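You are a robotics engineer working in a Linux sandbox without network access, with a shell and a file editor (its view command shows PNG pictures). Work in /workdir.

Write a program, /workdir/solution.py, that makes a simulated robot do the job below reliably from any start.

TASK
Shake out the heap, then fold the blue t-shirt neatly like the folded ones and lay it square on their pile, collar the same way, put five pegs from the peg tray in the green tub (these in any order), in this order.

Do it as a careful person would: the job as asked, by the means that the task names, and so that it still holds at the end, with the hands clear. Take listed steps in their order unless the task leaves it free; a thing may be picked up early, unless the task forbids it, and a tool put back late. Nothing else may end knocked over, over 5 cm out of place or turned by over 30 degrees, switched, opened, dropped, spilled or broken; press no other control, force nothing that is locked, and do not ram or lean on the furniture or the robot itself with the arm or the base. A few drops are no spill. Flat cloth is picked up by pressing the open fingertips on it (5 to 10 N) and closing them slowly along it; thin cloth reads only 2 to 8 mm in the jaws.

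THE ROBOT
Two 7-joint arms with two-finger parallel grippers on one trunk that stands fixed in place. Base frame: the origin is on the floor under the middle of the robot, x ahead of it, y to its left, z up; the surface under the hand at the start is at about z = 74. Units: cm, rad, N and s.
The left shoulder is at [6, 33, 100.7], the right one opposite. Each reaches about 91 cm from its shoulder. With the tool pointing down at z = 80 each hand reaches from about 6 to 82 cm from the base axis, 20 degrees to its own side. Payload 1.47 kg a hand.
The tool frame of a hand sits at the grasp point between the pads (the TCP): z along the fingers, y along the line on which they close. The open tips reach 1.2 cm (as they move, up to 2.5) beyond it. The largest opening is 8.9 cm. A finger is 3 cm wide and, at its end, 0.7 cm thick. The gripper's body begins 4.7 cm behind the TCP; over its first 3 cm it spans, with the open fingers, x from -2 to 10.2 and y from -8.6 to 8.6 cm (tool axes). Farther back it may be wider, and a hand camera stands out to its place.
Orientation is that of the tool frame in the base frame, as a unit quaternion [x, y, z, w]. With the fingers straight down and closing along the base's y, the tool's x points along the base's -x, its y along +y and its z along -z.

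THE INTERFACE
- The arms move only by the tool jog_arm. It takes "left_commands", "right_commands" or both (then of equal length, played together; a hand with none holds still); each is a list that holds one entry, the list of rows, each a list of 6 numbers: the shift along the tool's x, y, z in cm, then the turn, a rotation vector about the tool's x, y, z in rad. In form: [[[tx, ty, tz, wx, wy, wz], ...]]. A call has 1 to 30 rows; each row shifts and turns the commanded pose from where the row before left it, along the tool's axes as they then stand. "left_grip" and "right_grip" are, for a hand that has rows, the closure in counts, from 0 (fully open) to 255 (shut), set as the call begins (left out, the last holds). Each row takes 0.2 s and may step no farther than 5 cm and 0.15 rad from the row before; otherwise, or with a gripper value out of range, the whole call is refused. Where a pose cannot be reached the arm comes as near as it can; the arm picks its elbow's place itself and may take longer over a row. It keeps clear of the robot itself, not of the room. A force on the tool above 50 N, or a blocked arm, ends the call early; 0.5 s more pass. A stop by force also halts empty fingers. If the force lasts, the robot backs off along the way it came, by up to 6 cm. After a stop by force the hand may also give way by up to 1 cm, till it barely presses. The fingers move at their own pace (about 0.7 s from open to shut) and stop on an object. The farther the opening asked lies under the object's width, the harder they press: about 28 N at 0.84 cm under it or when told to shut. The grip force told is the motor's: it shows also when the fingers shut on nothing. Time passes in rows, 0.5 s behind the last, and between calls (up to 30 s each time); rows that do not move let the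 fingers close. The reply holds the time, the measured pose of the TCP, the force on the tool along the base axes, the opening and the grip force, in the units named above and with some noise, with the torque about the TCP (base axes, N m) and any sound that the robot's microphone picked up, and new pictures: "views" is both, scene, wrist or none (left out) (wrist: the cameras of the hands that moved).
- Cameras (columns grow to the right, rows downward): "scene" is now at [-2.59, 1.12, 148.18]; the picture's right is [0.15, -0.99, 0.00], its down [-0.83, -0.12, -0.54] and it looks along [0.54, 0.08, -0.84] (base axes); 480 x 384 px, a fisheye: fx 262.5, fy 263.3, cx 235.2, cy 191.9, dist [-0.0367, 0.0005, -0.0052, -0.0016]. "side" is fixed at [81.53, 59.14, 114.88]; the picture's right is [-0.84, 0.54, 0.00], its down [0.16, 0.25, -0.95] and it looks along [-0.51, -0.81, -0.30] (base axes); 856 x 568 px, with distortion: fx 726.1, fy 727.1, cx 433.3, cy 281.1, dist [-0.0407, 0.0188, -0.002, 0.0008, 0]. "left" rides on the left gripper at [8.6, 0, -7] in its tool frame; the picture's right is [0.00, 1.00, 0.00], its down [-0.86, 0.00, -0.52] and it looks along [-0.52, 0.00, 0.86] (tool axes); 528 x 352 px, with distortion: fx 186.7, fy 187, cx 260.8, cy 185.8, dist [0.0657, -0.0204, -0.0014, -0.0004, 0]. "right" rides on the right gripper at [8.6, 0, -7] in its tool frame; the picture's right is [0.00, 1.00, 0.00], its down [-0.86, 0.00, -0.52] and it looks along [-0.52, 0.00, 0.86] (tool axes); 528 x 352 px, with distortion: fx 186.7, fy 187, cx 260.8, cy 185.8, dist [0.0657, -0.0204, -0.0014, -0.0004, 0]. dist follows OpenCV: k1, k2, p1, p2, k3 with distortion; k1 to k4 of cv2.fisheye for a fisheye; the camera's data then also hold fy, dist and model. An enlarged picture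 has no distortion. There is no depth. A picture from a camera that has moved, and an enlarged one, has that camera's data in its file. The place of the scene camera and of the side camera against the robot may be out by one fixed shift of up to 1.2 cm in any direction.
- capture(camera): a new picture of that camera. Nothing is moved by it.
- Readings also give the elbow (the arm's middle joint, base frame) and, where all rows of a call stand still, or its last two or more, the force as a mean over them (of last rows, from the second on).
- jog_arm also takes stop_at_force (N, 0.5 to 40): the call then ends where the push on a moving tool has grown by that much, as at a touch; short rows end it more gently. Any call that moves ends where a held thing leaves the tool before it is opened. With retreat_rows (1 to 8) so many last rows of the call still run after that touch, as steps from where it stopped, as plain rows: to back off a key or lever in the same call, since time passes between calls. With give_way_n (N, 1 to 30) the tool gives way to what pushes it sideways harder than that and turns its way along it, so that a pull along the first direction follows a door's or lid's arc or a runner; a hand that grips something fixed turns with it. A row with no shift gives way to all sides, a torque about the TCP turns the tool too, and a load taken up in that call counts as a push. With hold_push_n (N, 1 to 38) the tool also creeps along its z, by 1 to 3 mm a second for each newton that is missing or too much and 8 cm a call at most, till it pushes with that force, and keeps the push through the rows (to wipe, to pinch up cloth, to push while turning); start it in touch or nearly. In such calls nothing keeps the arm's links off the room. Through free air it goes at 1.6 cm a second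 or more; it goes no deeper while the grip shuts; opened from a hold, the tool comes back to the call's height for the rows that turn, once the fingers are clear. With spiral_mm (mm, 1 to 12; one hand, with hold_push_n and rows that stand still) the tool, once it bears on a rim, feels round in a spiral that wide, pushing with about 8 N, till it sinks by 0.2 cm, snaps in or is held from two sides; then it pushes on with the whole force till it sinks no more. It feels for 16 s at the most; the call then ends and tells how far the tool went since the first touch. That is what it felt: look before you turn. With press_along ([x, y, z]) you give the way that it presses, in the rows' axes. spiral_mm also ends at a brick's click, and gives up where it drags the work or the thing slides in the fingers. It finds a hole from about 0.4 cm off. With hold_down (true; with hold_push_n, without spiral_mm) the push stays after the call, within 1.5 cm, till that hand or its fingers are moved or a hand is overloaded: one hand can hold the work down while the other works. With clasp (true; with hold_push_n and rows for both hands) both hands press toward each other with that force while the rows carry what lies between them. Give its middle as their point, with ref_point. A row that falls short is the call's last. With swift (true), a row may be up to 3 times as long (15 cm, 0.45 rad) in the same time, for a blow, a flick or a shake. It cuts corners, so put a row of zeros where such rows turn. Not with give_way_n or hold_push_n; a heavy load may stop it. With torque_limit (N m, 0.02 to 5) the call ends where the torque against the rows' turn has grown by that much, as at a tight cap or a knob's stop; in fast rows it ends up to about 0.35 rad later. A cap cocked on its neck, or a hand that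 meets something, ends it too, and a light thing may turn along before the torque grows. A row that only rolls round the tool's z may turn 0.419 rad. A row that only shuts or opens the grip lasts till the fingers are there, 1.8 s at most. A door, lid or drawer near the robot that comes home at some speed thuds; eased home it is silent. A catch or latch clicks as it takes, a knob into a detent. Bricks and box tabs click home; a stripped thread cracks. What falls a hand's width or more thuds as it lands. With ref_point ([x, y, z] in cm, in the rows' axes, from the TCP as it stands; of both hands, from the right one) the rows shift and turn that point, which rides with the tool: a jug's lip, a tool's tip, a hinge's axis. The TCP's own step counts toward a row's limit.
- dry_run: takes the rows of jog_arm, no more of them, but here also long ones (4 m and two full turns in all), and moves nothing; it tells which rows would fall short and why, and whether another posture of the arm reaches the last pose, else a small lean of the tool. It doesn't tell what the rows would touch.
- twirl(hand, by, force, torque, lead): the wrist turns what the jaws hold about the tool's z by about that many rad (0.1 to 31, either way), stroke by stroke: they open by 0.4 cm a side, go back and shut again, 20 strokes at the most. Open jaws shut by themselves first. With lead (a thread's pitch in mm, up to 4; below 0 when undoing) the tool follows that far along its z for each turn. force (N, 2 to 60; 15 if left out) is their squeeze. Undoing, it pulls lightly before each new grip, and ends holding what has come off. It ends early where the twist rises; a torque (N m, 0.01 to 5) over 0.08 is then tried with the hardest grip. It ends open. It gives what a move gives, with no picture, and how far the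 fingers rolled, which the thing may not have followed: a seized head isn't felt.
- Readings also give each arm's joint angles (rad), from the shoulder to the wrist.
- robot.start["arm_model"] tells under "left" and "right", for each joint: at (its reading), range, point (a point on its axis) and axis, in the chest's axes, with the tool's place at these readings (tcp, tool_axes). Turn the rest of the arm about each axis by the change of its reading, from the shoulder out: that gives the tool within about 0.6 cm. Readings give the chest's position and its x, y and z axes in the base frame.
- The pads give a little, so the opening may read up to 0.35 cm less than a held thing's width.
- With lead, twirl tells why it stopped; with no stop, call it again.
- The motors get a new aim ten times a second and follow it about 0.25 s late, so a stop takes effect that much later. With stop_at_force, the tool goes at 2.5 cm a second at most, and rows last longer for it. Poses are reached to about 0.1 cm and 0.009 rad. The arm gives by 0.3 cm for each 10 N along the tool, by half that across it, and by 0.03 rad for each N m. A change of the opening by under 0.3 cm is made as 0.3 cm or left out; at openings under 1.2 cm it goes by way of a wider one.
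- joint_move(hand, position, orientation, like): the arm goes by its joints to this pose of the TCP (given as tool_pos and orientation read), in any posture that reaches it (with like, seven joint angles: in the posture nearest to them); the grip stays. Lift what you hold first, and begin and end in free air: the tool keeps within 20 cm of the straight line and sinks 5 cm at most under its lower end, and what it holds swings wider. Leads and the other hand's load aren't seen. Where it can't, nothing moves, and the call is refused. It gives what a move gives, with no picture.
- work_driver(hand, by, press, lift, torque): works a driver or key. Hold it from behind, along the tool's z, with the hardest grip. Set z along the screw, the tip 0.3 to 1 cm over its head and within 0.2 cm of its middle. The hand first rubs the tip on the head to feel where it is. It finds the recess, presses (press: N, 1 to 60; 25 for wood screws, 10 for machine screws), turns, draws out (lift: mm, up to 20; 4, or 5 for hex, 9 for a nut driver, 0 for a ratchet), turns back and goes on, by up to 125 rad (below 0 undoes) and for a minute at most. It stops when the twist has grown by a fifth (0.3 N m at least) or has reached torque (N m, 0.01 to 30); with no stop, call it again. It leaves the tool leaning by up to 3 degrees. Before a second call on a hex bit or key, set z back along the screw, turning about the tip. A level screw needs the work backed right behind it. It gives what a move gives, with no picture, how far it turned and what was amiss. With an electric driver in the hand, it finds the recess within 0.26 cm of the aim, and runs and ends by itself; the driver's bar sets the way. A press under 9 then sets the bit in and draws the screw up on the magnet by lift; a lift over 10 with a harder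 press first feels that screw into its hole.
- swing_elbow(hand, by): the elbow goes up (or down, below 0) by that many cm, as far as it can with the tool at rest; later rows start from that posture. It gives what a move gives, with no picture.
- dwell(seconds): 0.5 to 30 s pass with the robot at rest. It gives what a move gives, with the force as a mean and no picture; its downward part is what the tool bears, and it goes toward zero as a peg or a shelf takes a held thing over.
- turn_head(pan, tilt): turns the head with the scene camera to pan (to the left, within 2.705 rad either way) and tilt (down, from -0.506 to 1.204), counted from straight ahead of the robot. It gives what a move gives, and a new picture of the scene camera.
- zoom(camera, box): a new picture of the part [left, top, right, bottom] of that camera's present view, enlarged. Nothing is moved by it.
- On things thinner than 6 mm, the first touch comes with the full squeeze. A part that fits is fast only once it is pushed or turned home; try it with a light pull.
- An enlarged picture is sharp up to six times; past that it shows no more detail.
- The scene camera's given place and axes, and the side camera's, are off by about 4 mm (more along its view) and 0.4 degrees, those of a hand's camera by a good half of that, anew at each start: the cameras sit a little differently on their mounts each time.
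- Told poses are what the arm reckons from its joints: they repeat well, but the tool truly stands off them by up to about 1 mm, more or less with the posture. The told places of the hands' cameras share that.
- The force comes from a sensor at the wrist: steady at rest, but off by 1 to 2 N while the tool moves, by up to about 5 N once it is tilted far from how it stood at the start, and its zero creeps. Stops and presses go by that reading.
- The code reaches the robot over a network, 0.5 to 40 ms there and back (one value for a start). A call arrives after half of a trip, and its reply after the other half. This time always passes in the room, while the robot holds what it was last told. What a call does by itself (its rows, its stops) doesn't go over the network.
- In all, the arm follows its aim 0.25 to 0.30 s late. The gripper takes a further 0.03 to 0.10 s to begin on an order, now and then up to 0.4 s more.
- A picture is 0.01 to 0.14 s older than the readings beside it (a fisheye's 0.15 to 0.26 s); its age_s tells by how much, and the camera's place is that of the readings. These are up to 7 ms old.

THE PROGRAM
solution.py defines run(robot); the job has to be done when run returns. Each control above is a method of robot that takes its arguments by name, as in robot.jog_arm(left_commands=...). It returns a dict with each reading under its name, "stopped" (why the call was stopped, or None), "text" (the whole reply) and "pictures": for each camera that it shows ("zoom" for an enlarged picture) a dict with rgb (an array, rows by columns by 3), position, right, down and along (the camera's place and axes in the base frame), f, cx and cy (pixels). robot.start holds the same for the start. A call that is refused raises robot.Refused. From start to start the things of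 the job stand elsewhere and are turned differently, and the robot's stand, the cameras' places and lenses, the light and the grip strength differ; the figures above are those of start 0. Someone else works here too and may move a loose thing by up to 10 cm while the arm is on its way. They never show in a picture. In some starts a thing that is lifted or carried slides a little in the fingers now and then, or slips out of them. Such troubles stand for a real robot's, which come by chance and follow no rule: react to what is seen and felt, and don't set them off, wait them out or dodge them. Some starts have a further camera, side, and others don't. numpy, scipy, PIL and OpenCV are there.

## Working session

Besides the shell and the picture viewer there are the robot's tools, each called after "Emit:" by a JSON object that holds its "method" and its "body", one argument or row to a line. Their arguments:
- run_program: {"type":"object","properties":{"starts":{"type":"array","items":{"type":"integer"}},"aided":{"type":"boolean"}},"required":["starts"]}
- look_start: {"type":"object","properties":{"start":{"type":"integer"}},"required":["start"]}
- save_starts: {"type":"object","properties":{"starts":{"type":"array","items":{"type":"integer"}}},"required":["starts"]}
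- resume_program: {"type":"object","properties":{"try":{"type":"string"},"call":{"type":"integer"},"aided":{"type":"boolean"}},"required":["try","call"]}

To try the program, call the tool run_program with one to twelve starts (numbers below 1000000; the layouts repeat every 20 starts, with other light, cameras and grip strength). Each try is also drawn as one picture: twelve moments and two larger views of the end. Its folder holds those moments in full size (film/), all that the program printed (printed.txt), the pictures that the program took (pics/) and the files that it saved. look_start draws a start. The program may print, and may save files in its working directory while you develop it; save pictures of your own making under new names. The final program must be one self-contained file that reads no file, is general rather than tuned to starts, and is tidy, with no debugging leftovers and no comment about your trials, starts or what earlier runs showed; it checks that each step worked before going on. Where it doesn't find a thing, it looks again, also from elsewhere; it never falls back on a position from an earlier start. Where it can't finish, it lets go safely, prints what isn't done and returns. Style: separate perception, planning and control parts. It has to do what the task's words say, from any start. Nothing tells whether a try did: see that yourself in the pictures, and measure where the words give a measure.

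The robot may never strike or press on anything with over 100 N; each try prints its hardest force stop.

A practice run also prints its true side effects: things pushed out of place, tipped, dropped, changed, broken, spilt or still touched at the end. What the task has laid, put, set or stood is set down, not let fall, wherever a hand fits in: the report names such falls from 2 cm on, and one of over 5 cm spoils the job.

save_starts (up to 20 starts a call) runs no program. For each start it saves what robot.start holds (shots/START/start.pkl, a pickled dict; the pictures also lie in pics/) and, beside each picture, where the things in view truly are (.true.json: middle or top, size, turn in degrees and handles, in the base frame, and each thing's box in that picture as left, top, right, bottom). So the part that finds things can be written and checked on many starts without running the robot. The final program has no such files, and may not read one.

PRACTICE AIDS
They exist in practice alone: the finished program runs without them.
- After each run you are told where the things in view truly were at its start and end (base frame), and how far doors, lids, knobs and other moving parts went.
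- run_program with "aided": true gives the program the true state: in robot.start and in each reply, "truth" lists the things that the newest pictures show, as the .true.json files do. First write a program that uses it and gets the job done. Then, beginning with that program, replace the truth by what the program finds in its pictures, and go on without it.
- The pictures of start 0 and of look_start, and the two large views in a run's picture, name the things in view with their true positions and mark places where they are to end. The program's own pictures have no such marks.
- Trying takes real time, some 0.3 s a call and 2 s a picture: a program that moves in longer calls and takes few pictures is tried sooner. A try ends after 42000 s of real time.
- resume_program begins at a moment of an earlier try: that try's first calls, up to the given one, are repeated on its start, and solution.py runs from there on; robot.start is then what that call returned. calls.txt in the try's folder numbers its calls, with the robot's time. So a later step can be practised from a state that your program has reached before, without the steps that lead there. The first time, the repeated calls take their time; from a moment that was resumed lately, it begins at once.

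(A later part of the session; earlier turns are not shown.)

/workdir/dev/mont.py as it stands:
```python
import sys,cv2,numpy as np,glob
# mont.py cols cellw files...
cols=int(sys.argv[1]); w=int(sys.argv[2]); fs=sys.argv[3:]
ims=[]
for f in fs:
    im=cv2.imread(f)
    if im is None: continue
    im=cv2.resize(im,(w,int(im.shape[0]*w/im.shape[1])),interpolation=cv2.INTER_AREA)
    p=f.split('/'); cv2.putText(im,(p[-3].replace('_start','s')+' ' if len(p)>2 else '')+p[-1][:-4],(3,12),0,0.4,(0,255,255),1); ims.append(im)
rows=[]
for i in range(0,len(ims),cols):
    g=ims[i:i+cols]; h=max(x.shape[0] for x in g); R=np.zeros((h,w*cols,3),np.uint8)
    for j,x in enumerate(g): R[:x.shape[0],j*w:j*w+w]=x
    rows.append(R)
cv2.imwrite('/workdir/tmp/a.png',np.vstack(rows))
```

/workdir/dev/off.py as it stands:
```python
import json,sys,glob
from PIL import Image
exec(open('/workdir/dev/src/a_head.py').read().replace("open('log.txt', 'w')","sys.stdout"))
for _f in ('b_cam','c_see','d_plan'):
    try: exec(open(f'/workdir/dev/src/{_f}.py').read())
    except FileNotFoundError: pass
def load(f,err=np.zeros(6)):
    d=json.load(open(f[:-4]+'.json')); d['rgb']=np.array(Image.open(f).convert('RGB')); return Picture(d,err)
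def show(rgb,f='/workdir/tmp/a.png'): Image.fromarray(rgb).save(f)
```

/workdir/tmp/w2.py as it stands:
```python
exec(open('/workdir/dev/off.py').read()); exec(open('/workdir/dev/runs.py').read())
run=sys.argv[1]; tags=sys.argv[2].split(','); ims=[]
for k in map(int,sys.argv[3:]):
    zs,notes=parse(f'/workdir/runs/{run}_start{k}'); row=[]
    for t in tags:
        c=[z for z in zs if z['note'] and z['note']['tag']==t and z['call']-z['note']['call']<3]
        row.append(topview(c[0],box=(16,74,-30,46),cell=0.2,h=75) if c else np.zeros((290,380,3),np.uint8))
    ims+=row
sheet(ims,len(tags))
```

View /workdir/tmp/a.png

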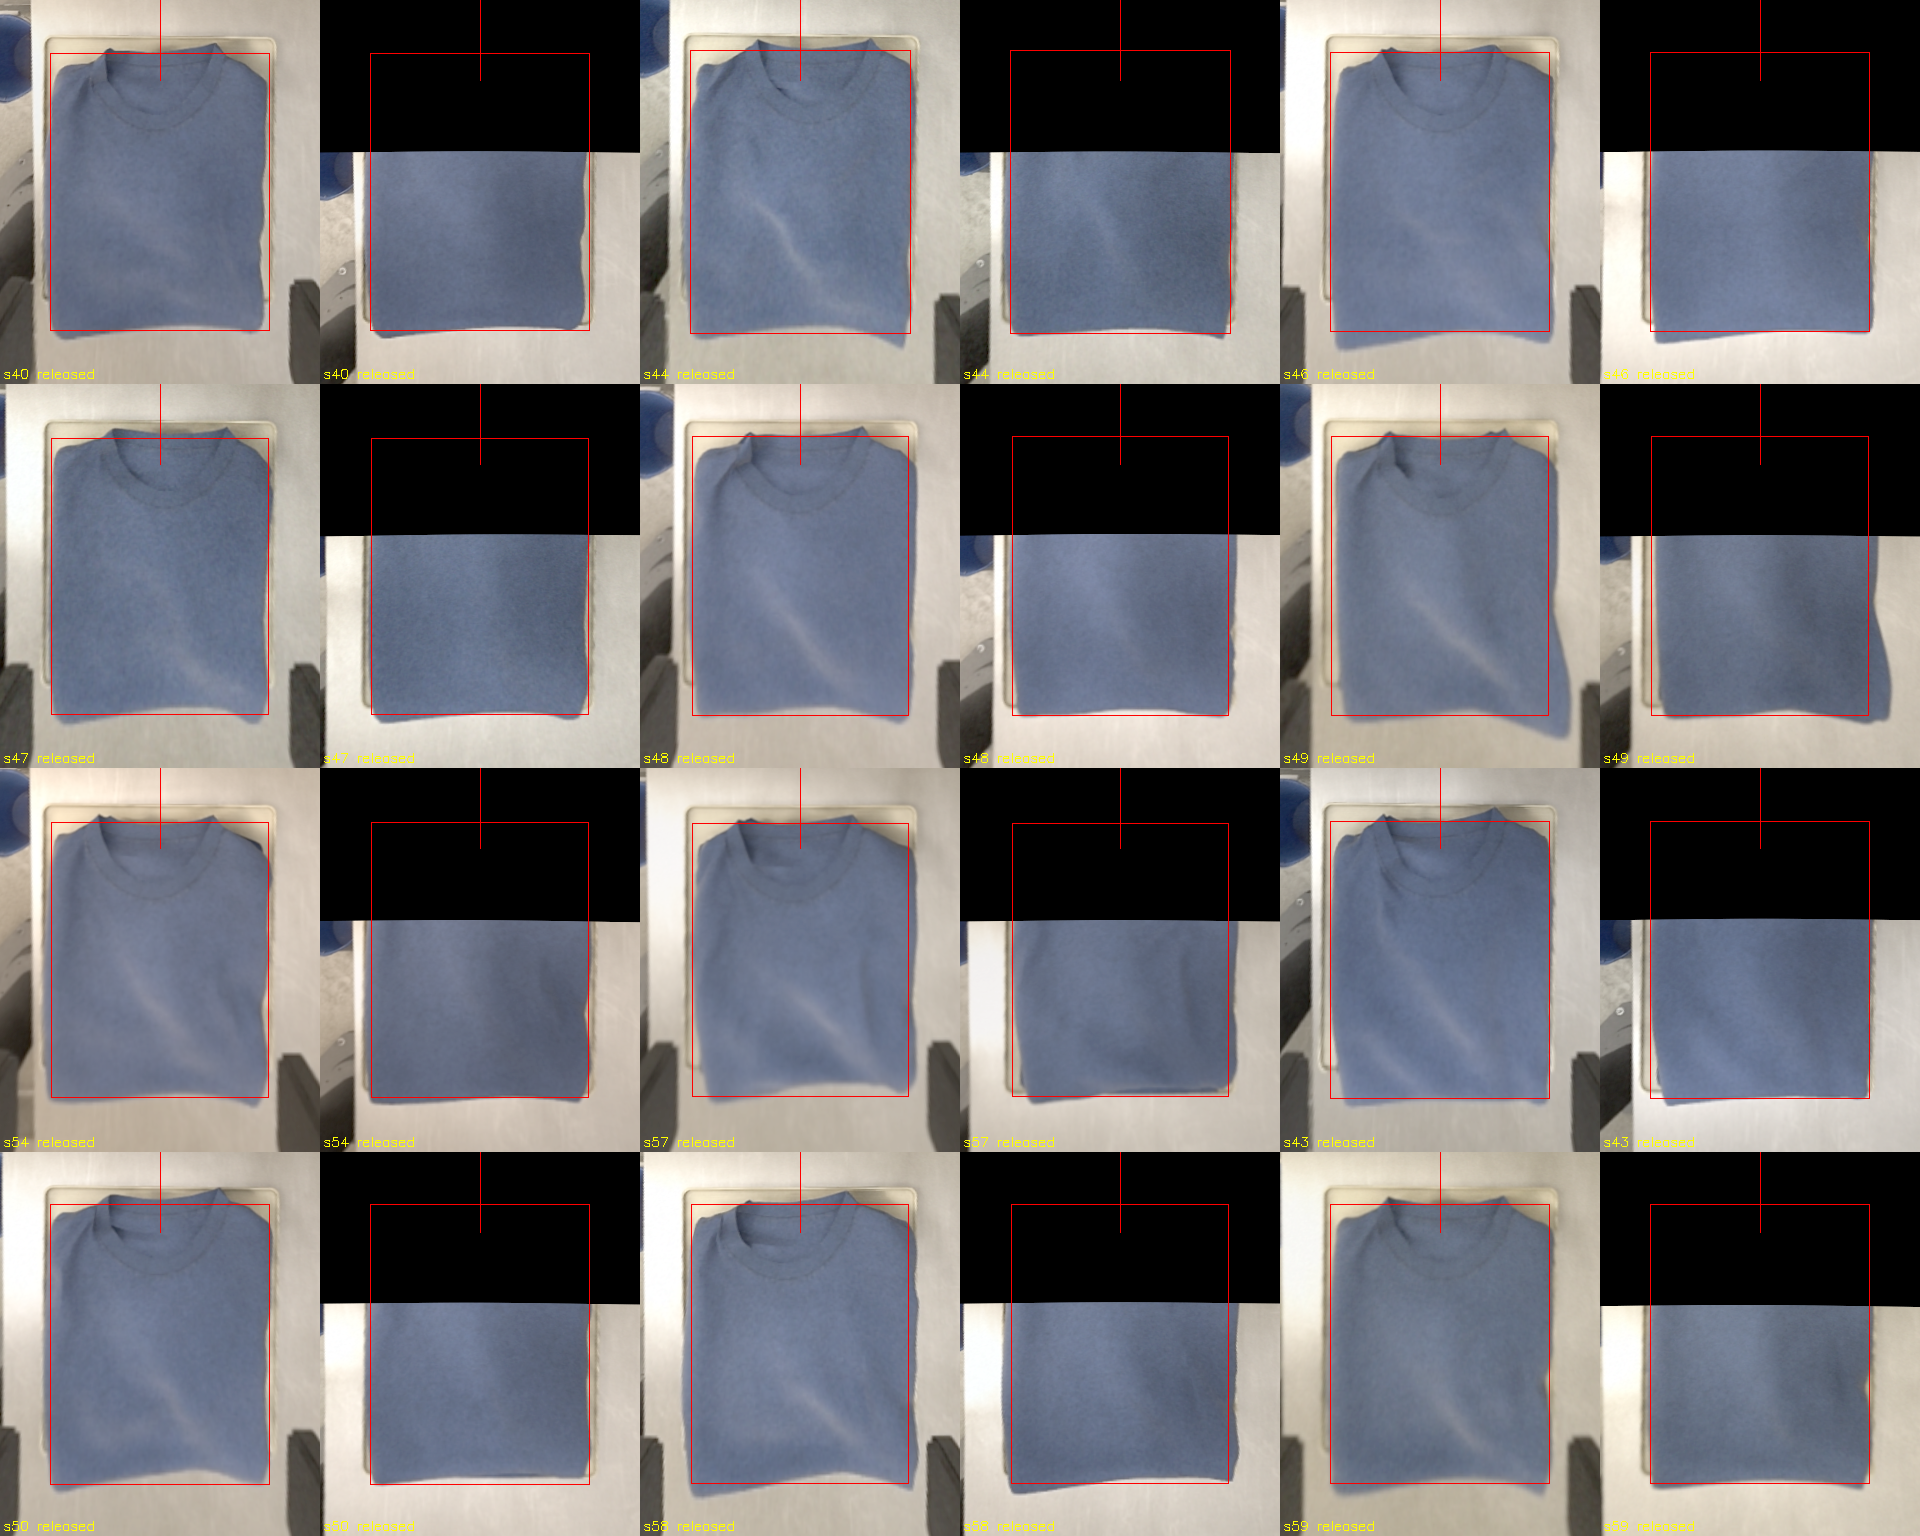

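```bash
cd /workdir; echo "--49"; sed -n '/packet hang/,$p' runs/038_start49/log.txt | grep -v "'name'" | grep -v "^      hem" | cut -c1-210 | head -34; echo "--50"; grep -B8 -A6 STOPPED runs/038_start50/log.txt | cut -c1-220; echo "--43"; grep -B3 -A4 REFUSED runs/038_start43/log.txt | cut -c1-260; echo "--44";  grep -B4 -A6 MISS runs/038_start44/log.txt | cut -c1-220
```

```text
--49
[152 305.9s 3556] packet hang L [ 42.2  23.7 119.7] 1.0 [ 0.5 -0.6 -0.9] R [ 54.2   5.  119.3] 0.78 [ 0.1 -0.2  0.4] j1j3 [0.1 0.1] [0.6 0.1]
[156 310.6s 3656] above L [ 49.6  50.8 123.5] 0.96 [ 0.3 -2.8 -0.7] R [ 49.5  28.7 123.1] 0.78 [0.7 1.7 0.1] j1j3 [-0.2 -0.2] [0.9 0.1]
   neck 10.13 end 10.25 {'left': array([-7. , -0.2]), 'right': array([15.3,  0.2])}
[159 314.8s 3773] turning L [ 30.5  50.9 104.5] 0.96 [ 0.2 -0.4 -0.7] R [ 30.7  28.4 104.2] 0.78 [0.2 0.2 0. ] j1j3 [-0.3 -0.3] [1.1 0.2]
[162 320.4s 3909] put L [56.2 50.9 80.6] 0.96 [ 0.3 -0.6 -0.2] R [55.9 28.7 80.5] 0.78 [-0.4 -0.2  1.7] j1j3 [-0.1 -0.2] [0.9 0. ]
      beyond end,left,right [ 0.4 -0.9  0.7]
      beyond end,left,right [ 0.5 -0.9  2.4]
   STACK scoop 0.0313 [9.8 0. ] beyond 2.38 height 3.45
[173 335.1s 3981] released L [ 45.8  32.6 105.3] 8.03 [ 0.7  0.1 -0.1] R [ 42. -32. 102.] 2.77 [ 0.5 -0.3  0.6] j1j3 [-0.  0.] [0. 0.]
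AMISS the shirt does not lie square on the pile
   pinch [['left', array([64.4, 61.2]), 0.07, 0.0, -0.07]]
[179 345.3s 3991] shut L [64.7 61.5 74. ] 0.0 [-0.4  2.2  7.1] R [ 42. -32. 102.] 2.77 [ 0.5 -0.1  0.6] j1j3 [-0.3 -0.2] [0. 0.]
   MISS ['left']
[183 352.1s 3998] shut L [64.4 60.6 74. ] 0.0 [-0.9  2.4  7.1] R [ 42. -32. 102.] 2.77 [ 0.4 -0.3  0.7] j1j3 [-0.3 -0.2] [0. 0.]
   MISS ['left']
[187 358.6s 4003] shut L [64.3 58.9 74. ] 0.0 [-1.3  2.3  7.4] R [ 42. -32. 102.] 2.77 [ 0.5 -0.3  0.6] j1j3 [-0.3 -0.2] [0. 0.]
   MISS ['left']
TROUBLE the fingers did not get hold of the cloth
[188 360.0s 4005] trouble L [64.4 58.9 74.1] 2.18 [ 1.7 -0.6  2.2] R [ 42. -32. 102.] 2.77 [ 0.6 -0.4  0.6] j1j3 [-0.3 -0.2] [0. 0.]
   pinch [['left', array([64.4, 61.1]), -0.83, 0.0, -0.07]]
[197 372.4s 4016] shut L [64.4 61.4 74. ] 0.0 [-0.9  1.6  7.2] R [ 42. -32. 102.] 3.03 [ 0.5 -0.3  0.5] j1j3 [-0.3 -0.2] [0. 0.]
   MISS ['left']
[201 378.8s 4022] shut L [64.5 60.5 74. ] 0.0 [0.1 2.  7.3] R [ 42. -32. 102.] 3.03 [0.6 0.  0.4] j1j3 [-0.3 -0.2] [0. 0.]
   MISS ['left']
[205 385.9s 4028] shut L [64.2 58.9 74. ] 0.0 [-0.4  3.8  6.4] R [ 42. -32. 102.] 3.03 [ 0.4 -0.2  0.3] j1j3 [-0.3 -0.2] [0. 0.]
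   MISS ['left']
TROUBLE the fingers did not get hold of the cloth
[206 387.3s 4029] trouble L [64.3 58.8 74.1] 2.18 [ 1.9 -0.9  2. ] R [ 42. -32. 102.] 3.03 [ 0.3 -0.1  0.3] j1j3 [-0.3 -0.2] [0. 0.]
   pinch [['left', array([64.4, 61.1]), -0.76, 0.0, -0.07]]
[215 400.3s 4047] shut L [64.5 61.3 74. ] 0.0 [-2.1  0.6  6.5] R [ 42. -32. 102.] 3.03 [ 0.4 -0.1  0.6] j1j3 [-0.4 -0.2] [0. 0.]
   MISS ['left']
[219 406.9s 4053] shut L [64.4 60.6 74. ] 0.0 [0.  2.7 7.1] R [ 42. -32. 102.] 3.03 [ 0.5 -0.2  0.5] j1j3 [-0.3 -0.2] [0. 0.]
   MISS ['left']
[223 413.5s 4064] shut L [64.3 58.8 74. ] 0.0 [-0.7  3.   6.4] R [ 42. -32. 102.] 3.03 [0.3 0.  0.5] j1j3 [-0.3 -0.2] [0. 0.]
--50
   span 57.97 pull 0.8 slack 0.8
   span 61.19 pull 2.6 slack 0.8
[65 116.3s 1792] two-hand hang L [ 45.3  39.1 146.3] 0.48 [-0.4 -1.4 -0.8] R [ 45.3 -20.3 146.1] 0.48 [-0.1  0.7 -0.3] j1j3 [ 0.  -0.3] [0.1 0.2]
      hem [[48.7, 32.3, 100.4], [48.9, -13.2, 100.7]] slv [[42.2, -20.5, 145.0], [43.0, 39.1, 145.3]] neck [44.4, 6.4, 130.0] open 0.15 top 149.3
[67 125.8s 1990] laid L [76.2 30.4 79. ] 0.48 [ 0.1  0.2 -0.1] R [ 76.2 -11.7  79. ] 0.48 [0.  0.  0.2] j1j3 [ 0.1 -0.2] [0.2 0.1]
      hem [[43.1, 32.0, 75.3], [45.6, -13.4, 74.2]] slv [[73.0, -11.9, 79.5], [73.8, 30.4, 79.5]] neck [63.6, 6.0, 74.6] open 0.47 top 81.9
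   next HEM keeper None None span 59.39 first False
   pinch [['left', array([45.4, 31.5]), -0.1, 0.0, -0.07], ['right', array([ 45.2, -11.6]), -0.1, 0.0, 0.07]]
   STOPPED jog_arm stopped in row 1 (right hand): the held thing left the tool; the commanded pose is now the measured one
[75 139.5s 2143] shut L [45.7 31.3 74.2] 0.4 [ 0.  -0.3  2.2] R [ 45.4 -11.3  74.1] 0.33 [-0.3  1.2  2. ] j1j3 [ 0.1 -0.1] [0.2 0.2]
      hem [[43.5, 31.5, 75.9], [45.7, -11.3, 74.5]] slv [[75.1, -20.0, 74.9], [75.4, 30.5, 79.2]] neck [63.5, 6.0, 74.6] open 0.47 top 81.1
   span 41.92 pull 0.4 slack 1.0
   span 43.5 pull 2.4 slack 1.0
   span 44.63 pull 5.0 slack 1.0
[82 151.7s 2332] hem hang L [ 45.9  33.1 146.2] 0.4 [-0.4 -2.7 -0.5] R [ 45.8 -11.1 146.1] 0.33 [-0.2  2.  -0.1] j1j3 [ 0.1 -0.1] [0.3 0.3]
--43
   pile <[45.5 33.6] 89.5 [34.7 27.3]> tray <[45.2 33.6] 88.9 [36.4 33.8]>
   packet <[54.9 -1.7] -1.1 [36.7 24.8]> collar [36.5 -3.1] gap 0.94
   pinch [['left', array([ 47.6, -12.3]), -1.09, 0.0, 0.07], ['right', array([ 70. , -12.2]), -1.09, 0.0, 0.07]]
   REFUSED left [ 47.6 -12.3  89.5  -0.    0.    0.1] it found no way there; nothing moved
   REFUSED left [ 47.6 -12.3  89.5  -0.    0.    0.1] it found no way there; nothing moved
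[177 348.1s 4115] shut L [ 47.9 -12.3  74.9] 0.84 [0.9 0.7 7.3] R [ 70.2 -12.   74.6] 0.77 [ 0.  -1.1  6.6] j1j3 [0.5 0.4] [0.2 0.1]
      hem [[43.5, 7.3, 76.2], [43.7, -11.5, 74.7]] slv [[55.4, 3.5, 76.0], [51.5, -8.0, 77.0]] neck [36.7, -4.8, 74.2] open 0.24 top 78.7
[178 355.4s 4278] packet hang L [ 42.2  13.7 120. ] 0.79 [ 0.  -0.6 -0.7] R [ 54.2  -4.9 119.1] 0.72 [0.7 0.1 0. ] j1j3 [0.1 0.4] [0.5 0.1]
      hem [[41.7, 19.7, 85.2], [40.0, 17.5, 117.9]] slv [[48.0, 13.1, 102.9], [45.0, 9.3, 75.5]] neck [35.0, 20.8, 109.4] open 0.08 top 123.1
--44
   folded <[34.  16.3] 0.0 > length 36.7 [36.95, 36.7, 36.45, 36.95, 36.7] left [12.98, 23.84, 24.64, 28.59, 26.68, 25.41, 25.48] right [16.76, 22.28, 23.45, 26.37, 25.03, 23.07, 23.34]
   pinch [['left', array([50.4, -9.8]), -34.74, 0.5, 0.17], ['right', array([68.3, -6.1]), 0.0, 0.0, 0.07]]
[108 206.5s 3012] shut L [ 50.8 -10.2  75. ] 0.0 [-2.   1.   6.4] R [68.1 -5.8 74.4] 0.31 [0.2 1.5 7.1] j1j3 [0.6 0.2] [0.3 0.2]
      hem [[42.1, 38.5, 74.2], [41.4, -7.1, 75.9]] slv [[51.9, -10.9, 74.1], [50.7, 41.9, 74.8]] neck [34.2, 15.8, 74.2] open 0.48 top 77.6
   MISS ['left']
[112 213.6s 3180] shut L [50.8 -9.  75.2] 0.24 [-0.9  0.9  7.1] R [68.1 -5.8 74.4] 0.31 [-0.1  1.4  6.8] j1j3 [0.6 0.1] [0.3 0.2]
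      hem [[42.1, 38.5, 74.2], [41.2, -7.4, 75.5]] slv [[51.6, -11.2, 74.8], [50.7, 41.9, 74.8]] neck [34.3, 15.7, 74.2] open 0.48 top 77.6
   track <[34.4 15.9] -0.3 > fit 40 of 179 collar [34.4 15.6]
[115 216.4s 3237] sleeve out L [ 51.1 -11.1  79.6] 0.24 [-0.9  0.9  0.9] R [68.2 -6.3 75.5] 0.31 [-0.4  0.2  0. ] j1j3 [0.5 0.3] [0.3 0.2]
      hem [[42.1, 38.5, 74.2], [41.0, -7.2, 75.9]] slv [[50.7, -13.4, 78.3], [50.7, 41.9, 74.8]] neck [34.3, 15.7, 74.2] open 0.49 top 80.8
   places {'right': array([ 9.4, 34.8]), 'left': array([16.9, 17.6])}
```

```bash
cd /workdir; cat tmp/x2.py; python3 tmp/w2.py 038 "crossed,side right,side left" 49 44 58 40
```

```text
import sys,glob,re,subprocess,os
# usage: run "tag:offset[:nth],..." width starts...
run,specs,width=sys.argv[1:4]; fs=[]; specs=[s.split(':') for s in specs.split(',')]
for k in sys.argv[4:]:
    d=f'runs/{run}_start{k}'
    calls=[l.split() for l in open(d+'/calls.txt')]
    pc=[int(c[0]) for c in calls if len(c)>3 and c[3] in('capture','turn_head','zoom')]
    pics=[f for f in sorted(glob.glob(d+'/pics/*.png')) if not os.path.basename(f).startswith('000')]
    for s in specs:
        want=[int(m[1]) for m in re.finditer(r'\[(\d+) [\d.]+s \d+\] '+s[0]+' L',open(d+'/log.txt').read())]
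        n=int(s[2]) if len(s)>2 else 0
        c=[f for c,f in zip(pc,pics) if want and n<len(want) and c-want[n]==int(s[1])]
        fs.append(c[0] if c else '/workdir/tmp/blank.png')
import cv2,numpy as np; cv2.imwrite('/workdir/tmp/blank.png',np.zeros((10,20,3),np.uint8))
subprocess.run(['python3','dev/mont.py',os.environ.get('COLS',str(len(specs))),width]+fs)
```

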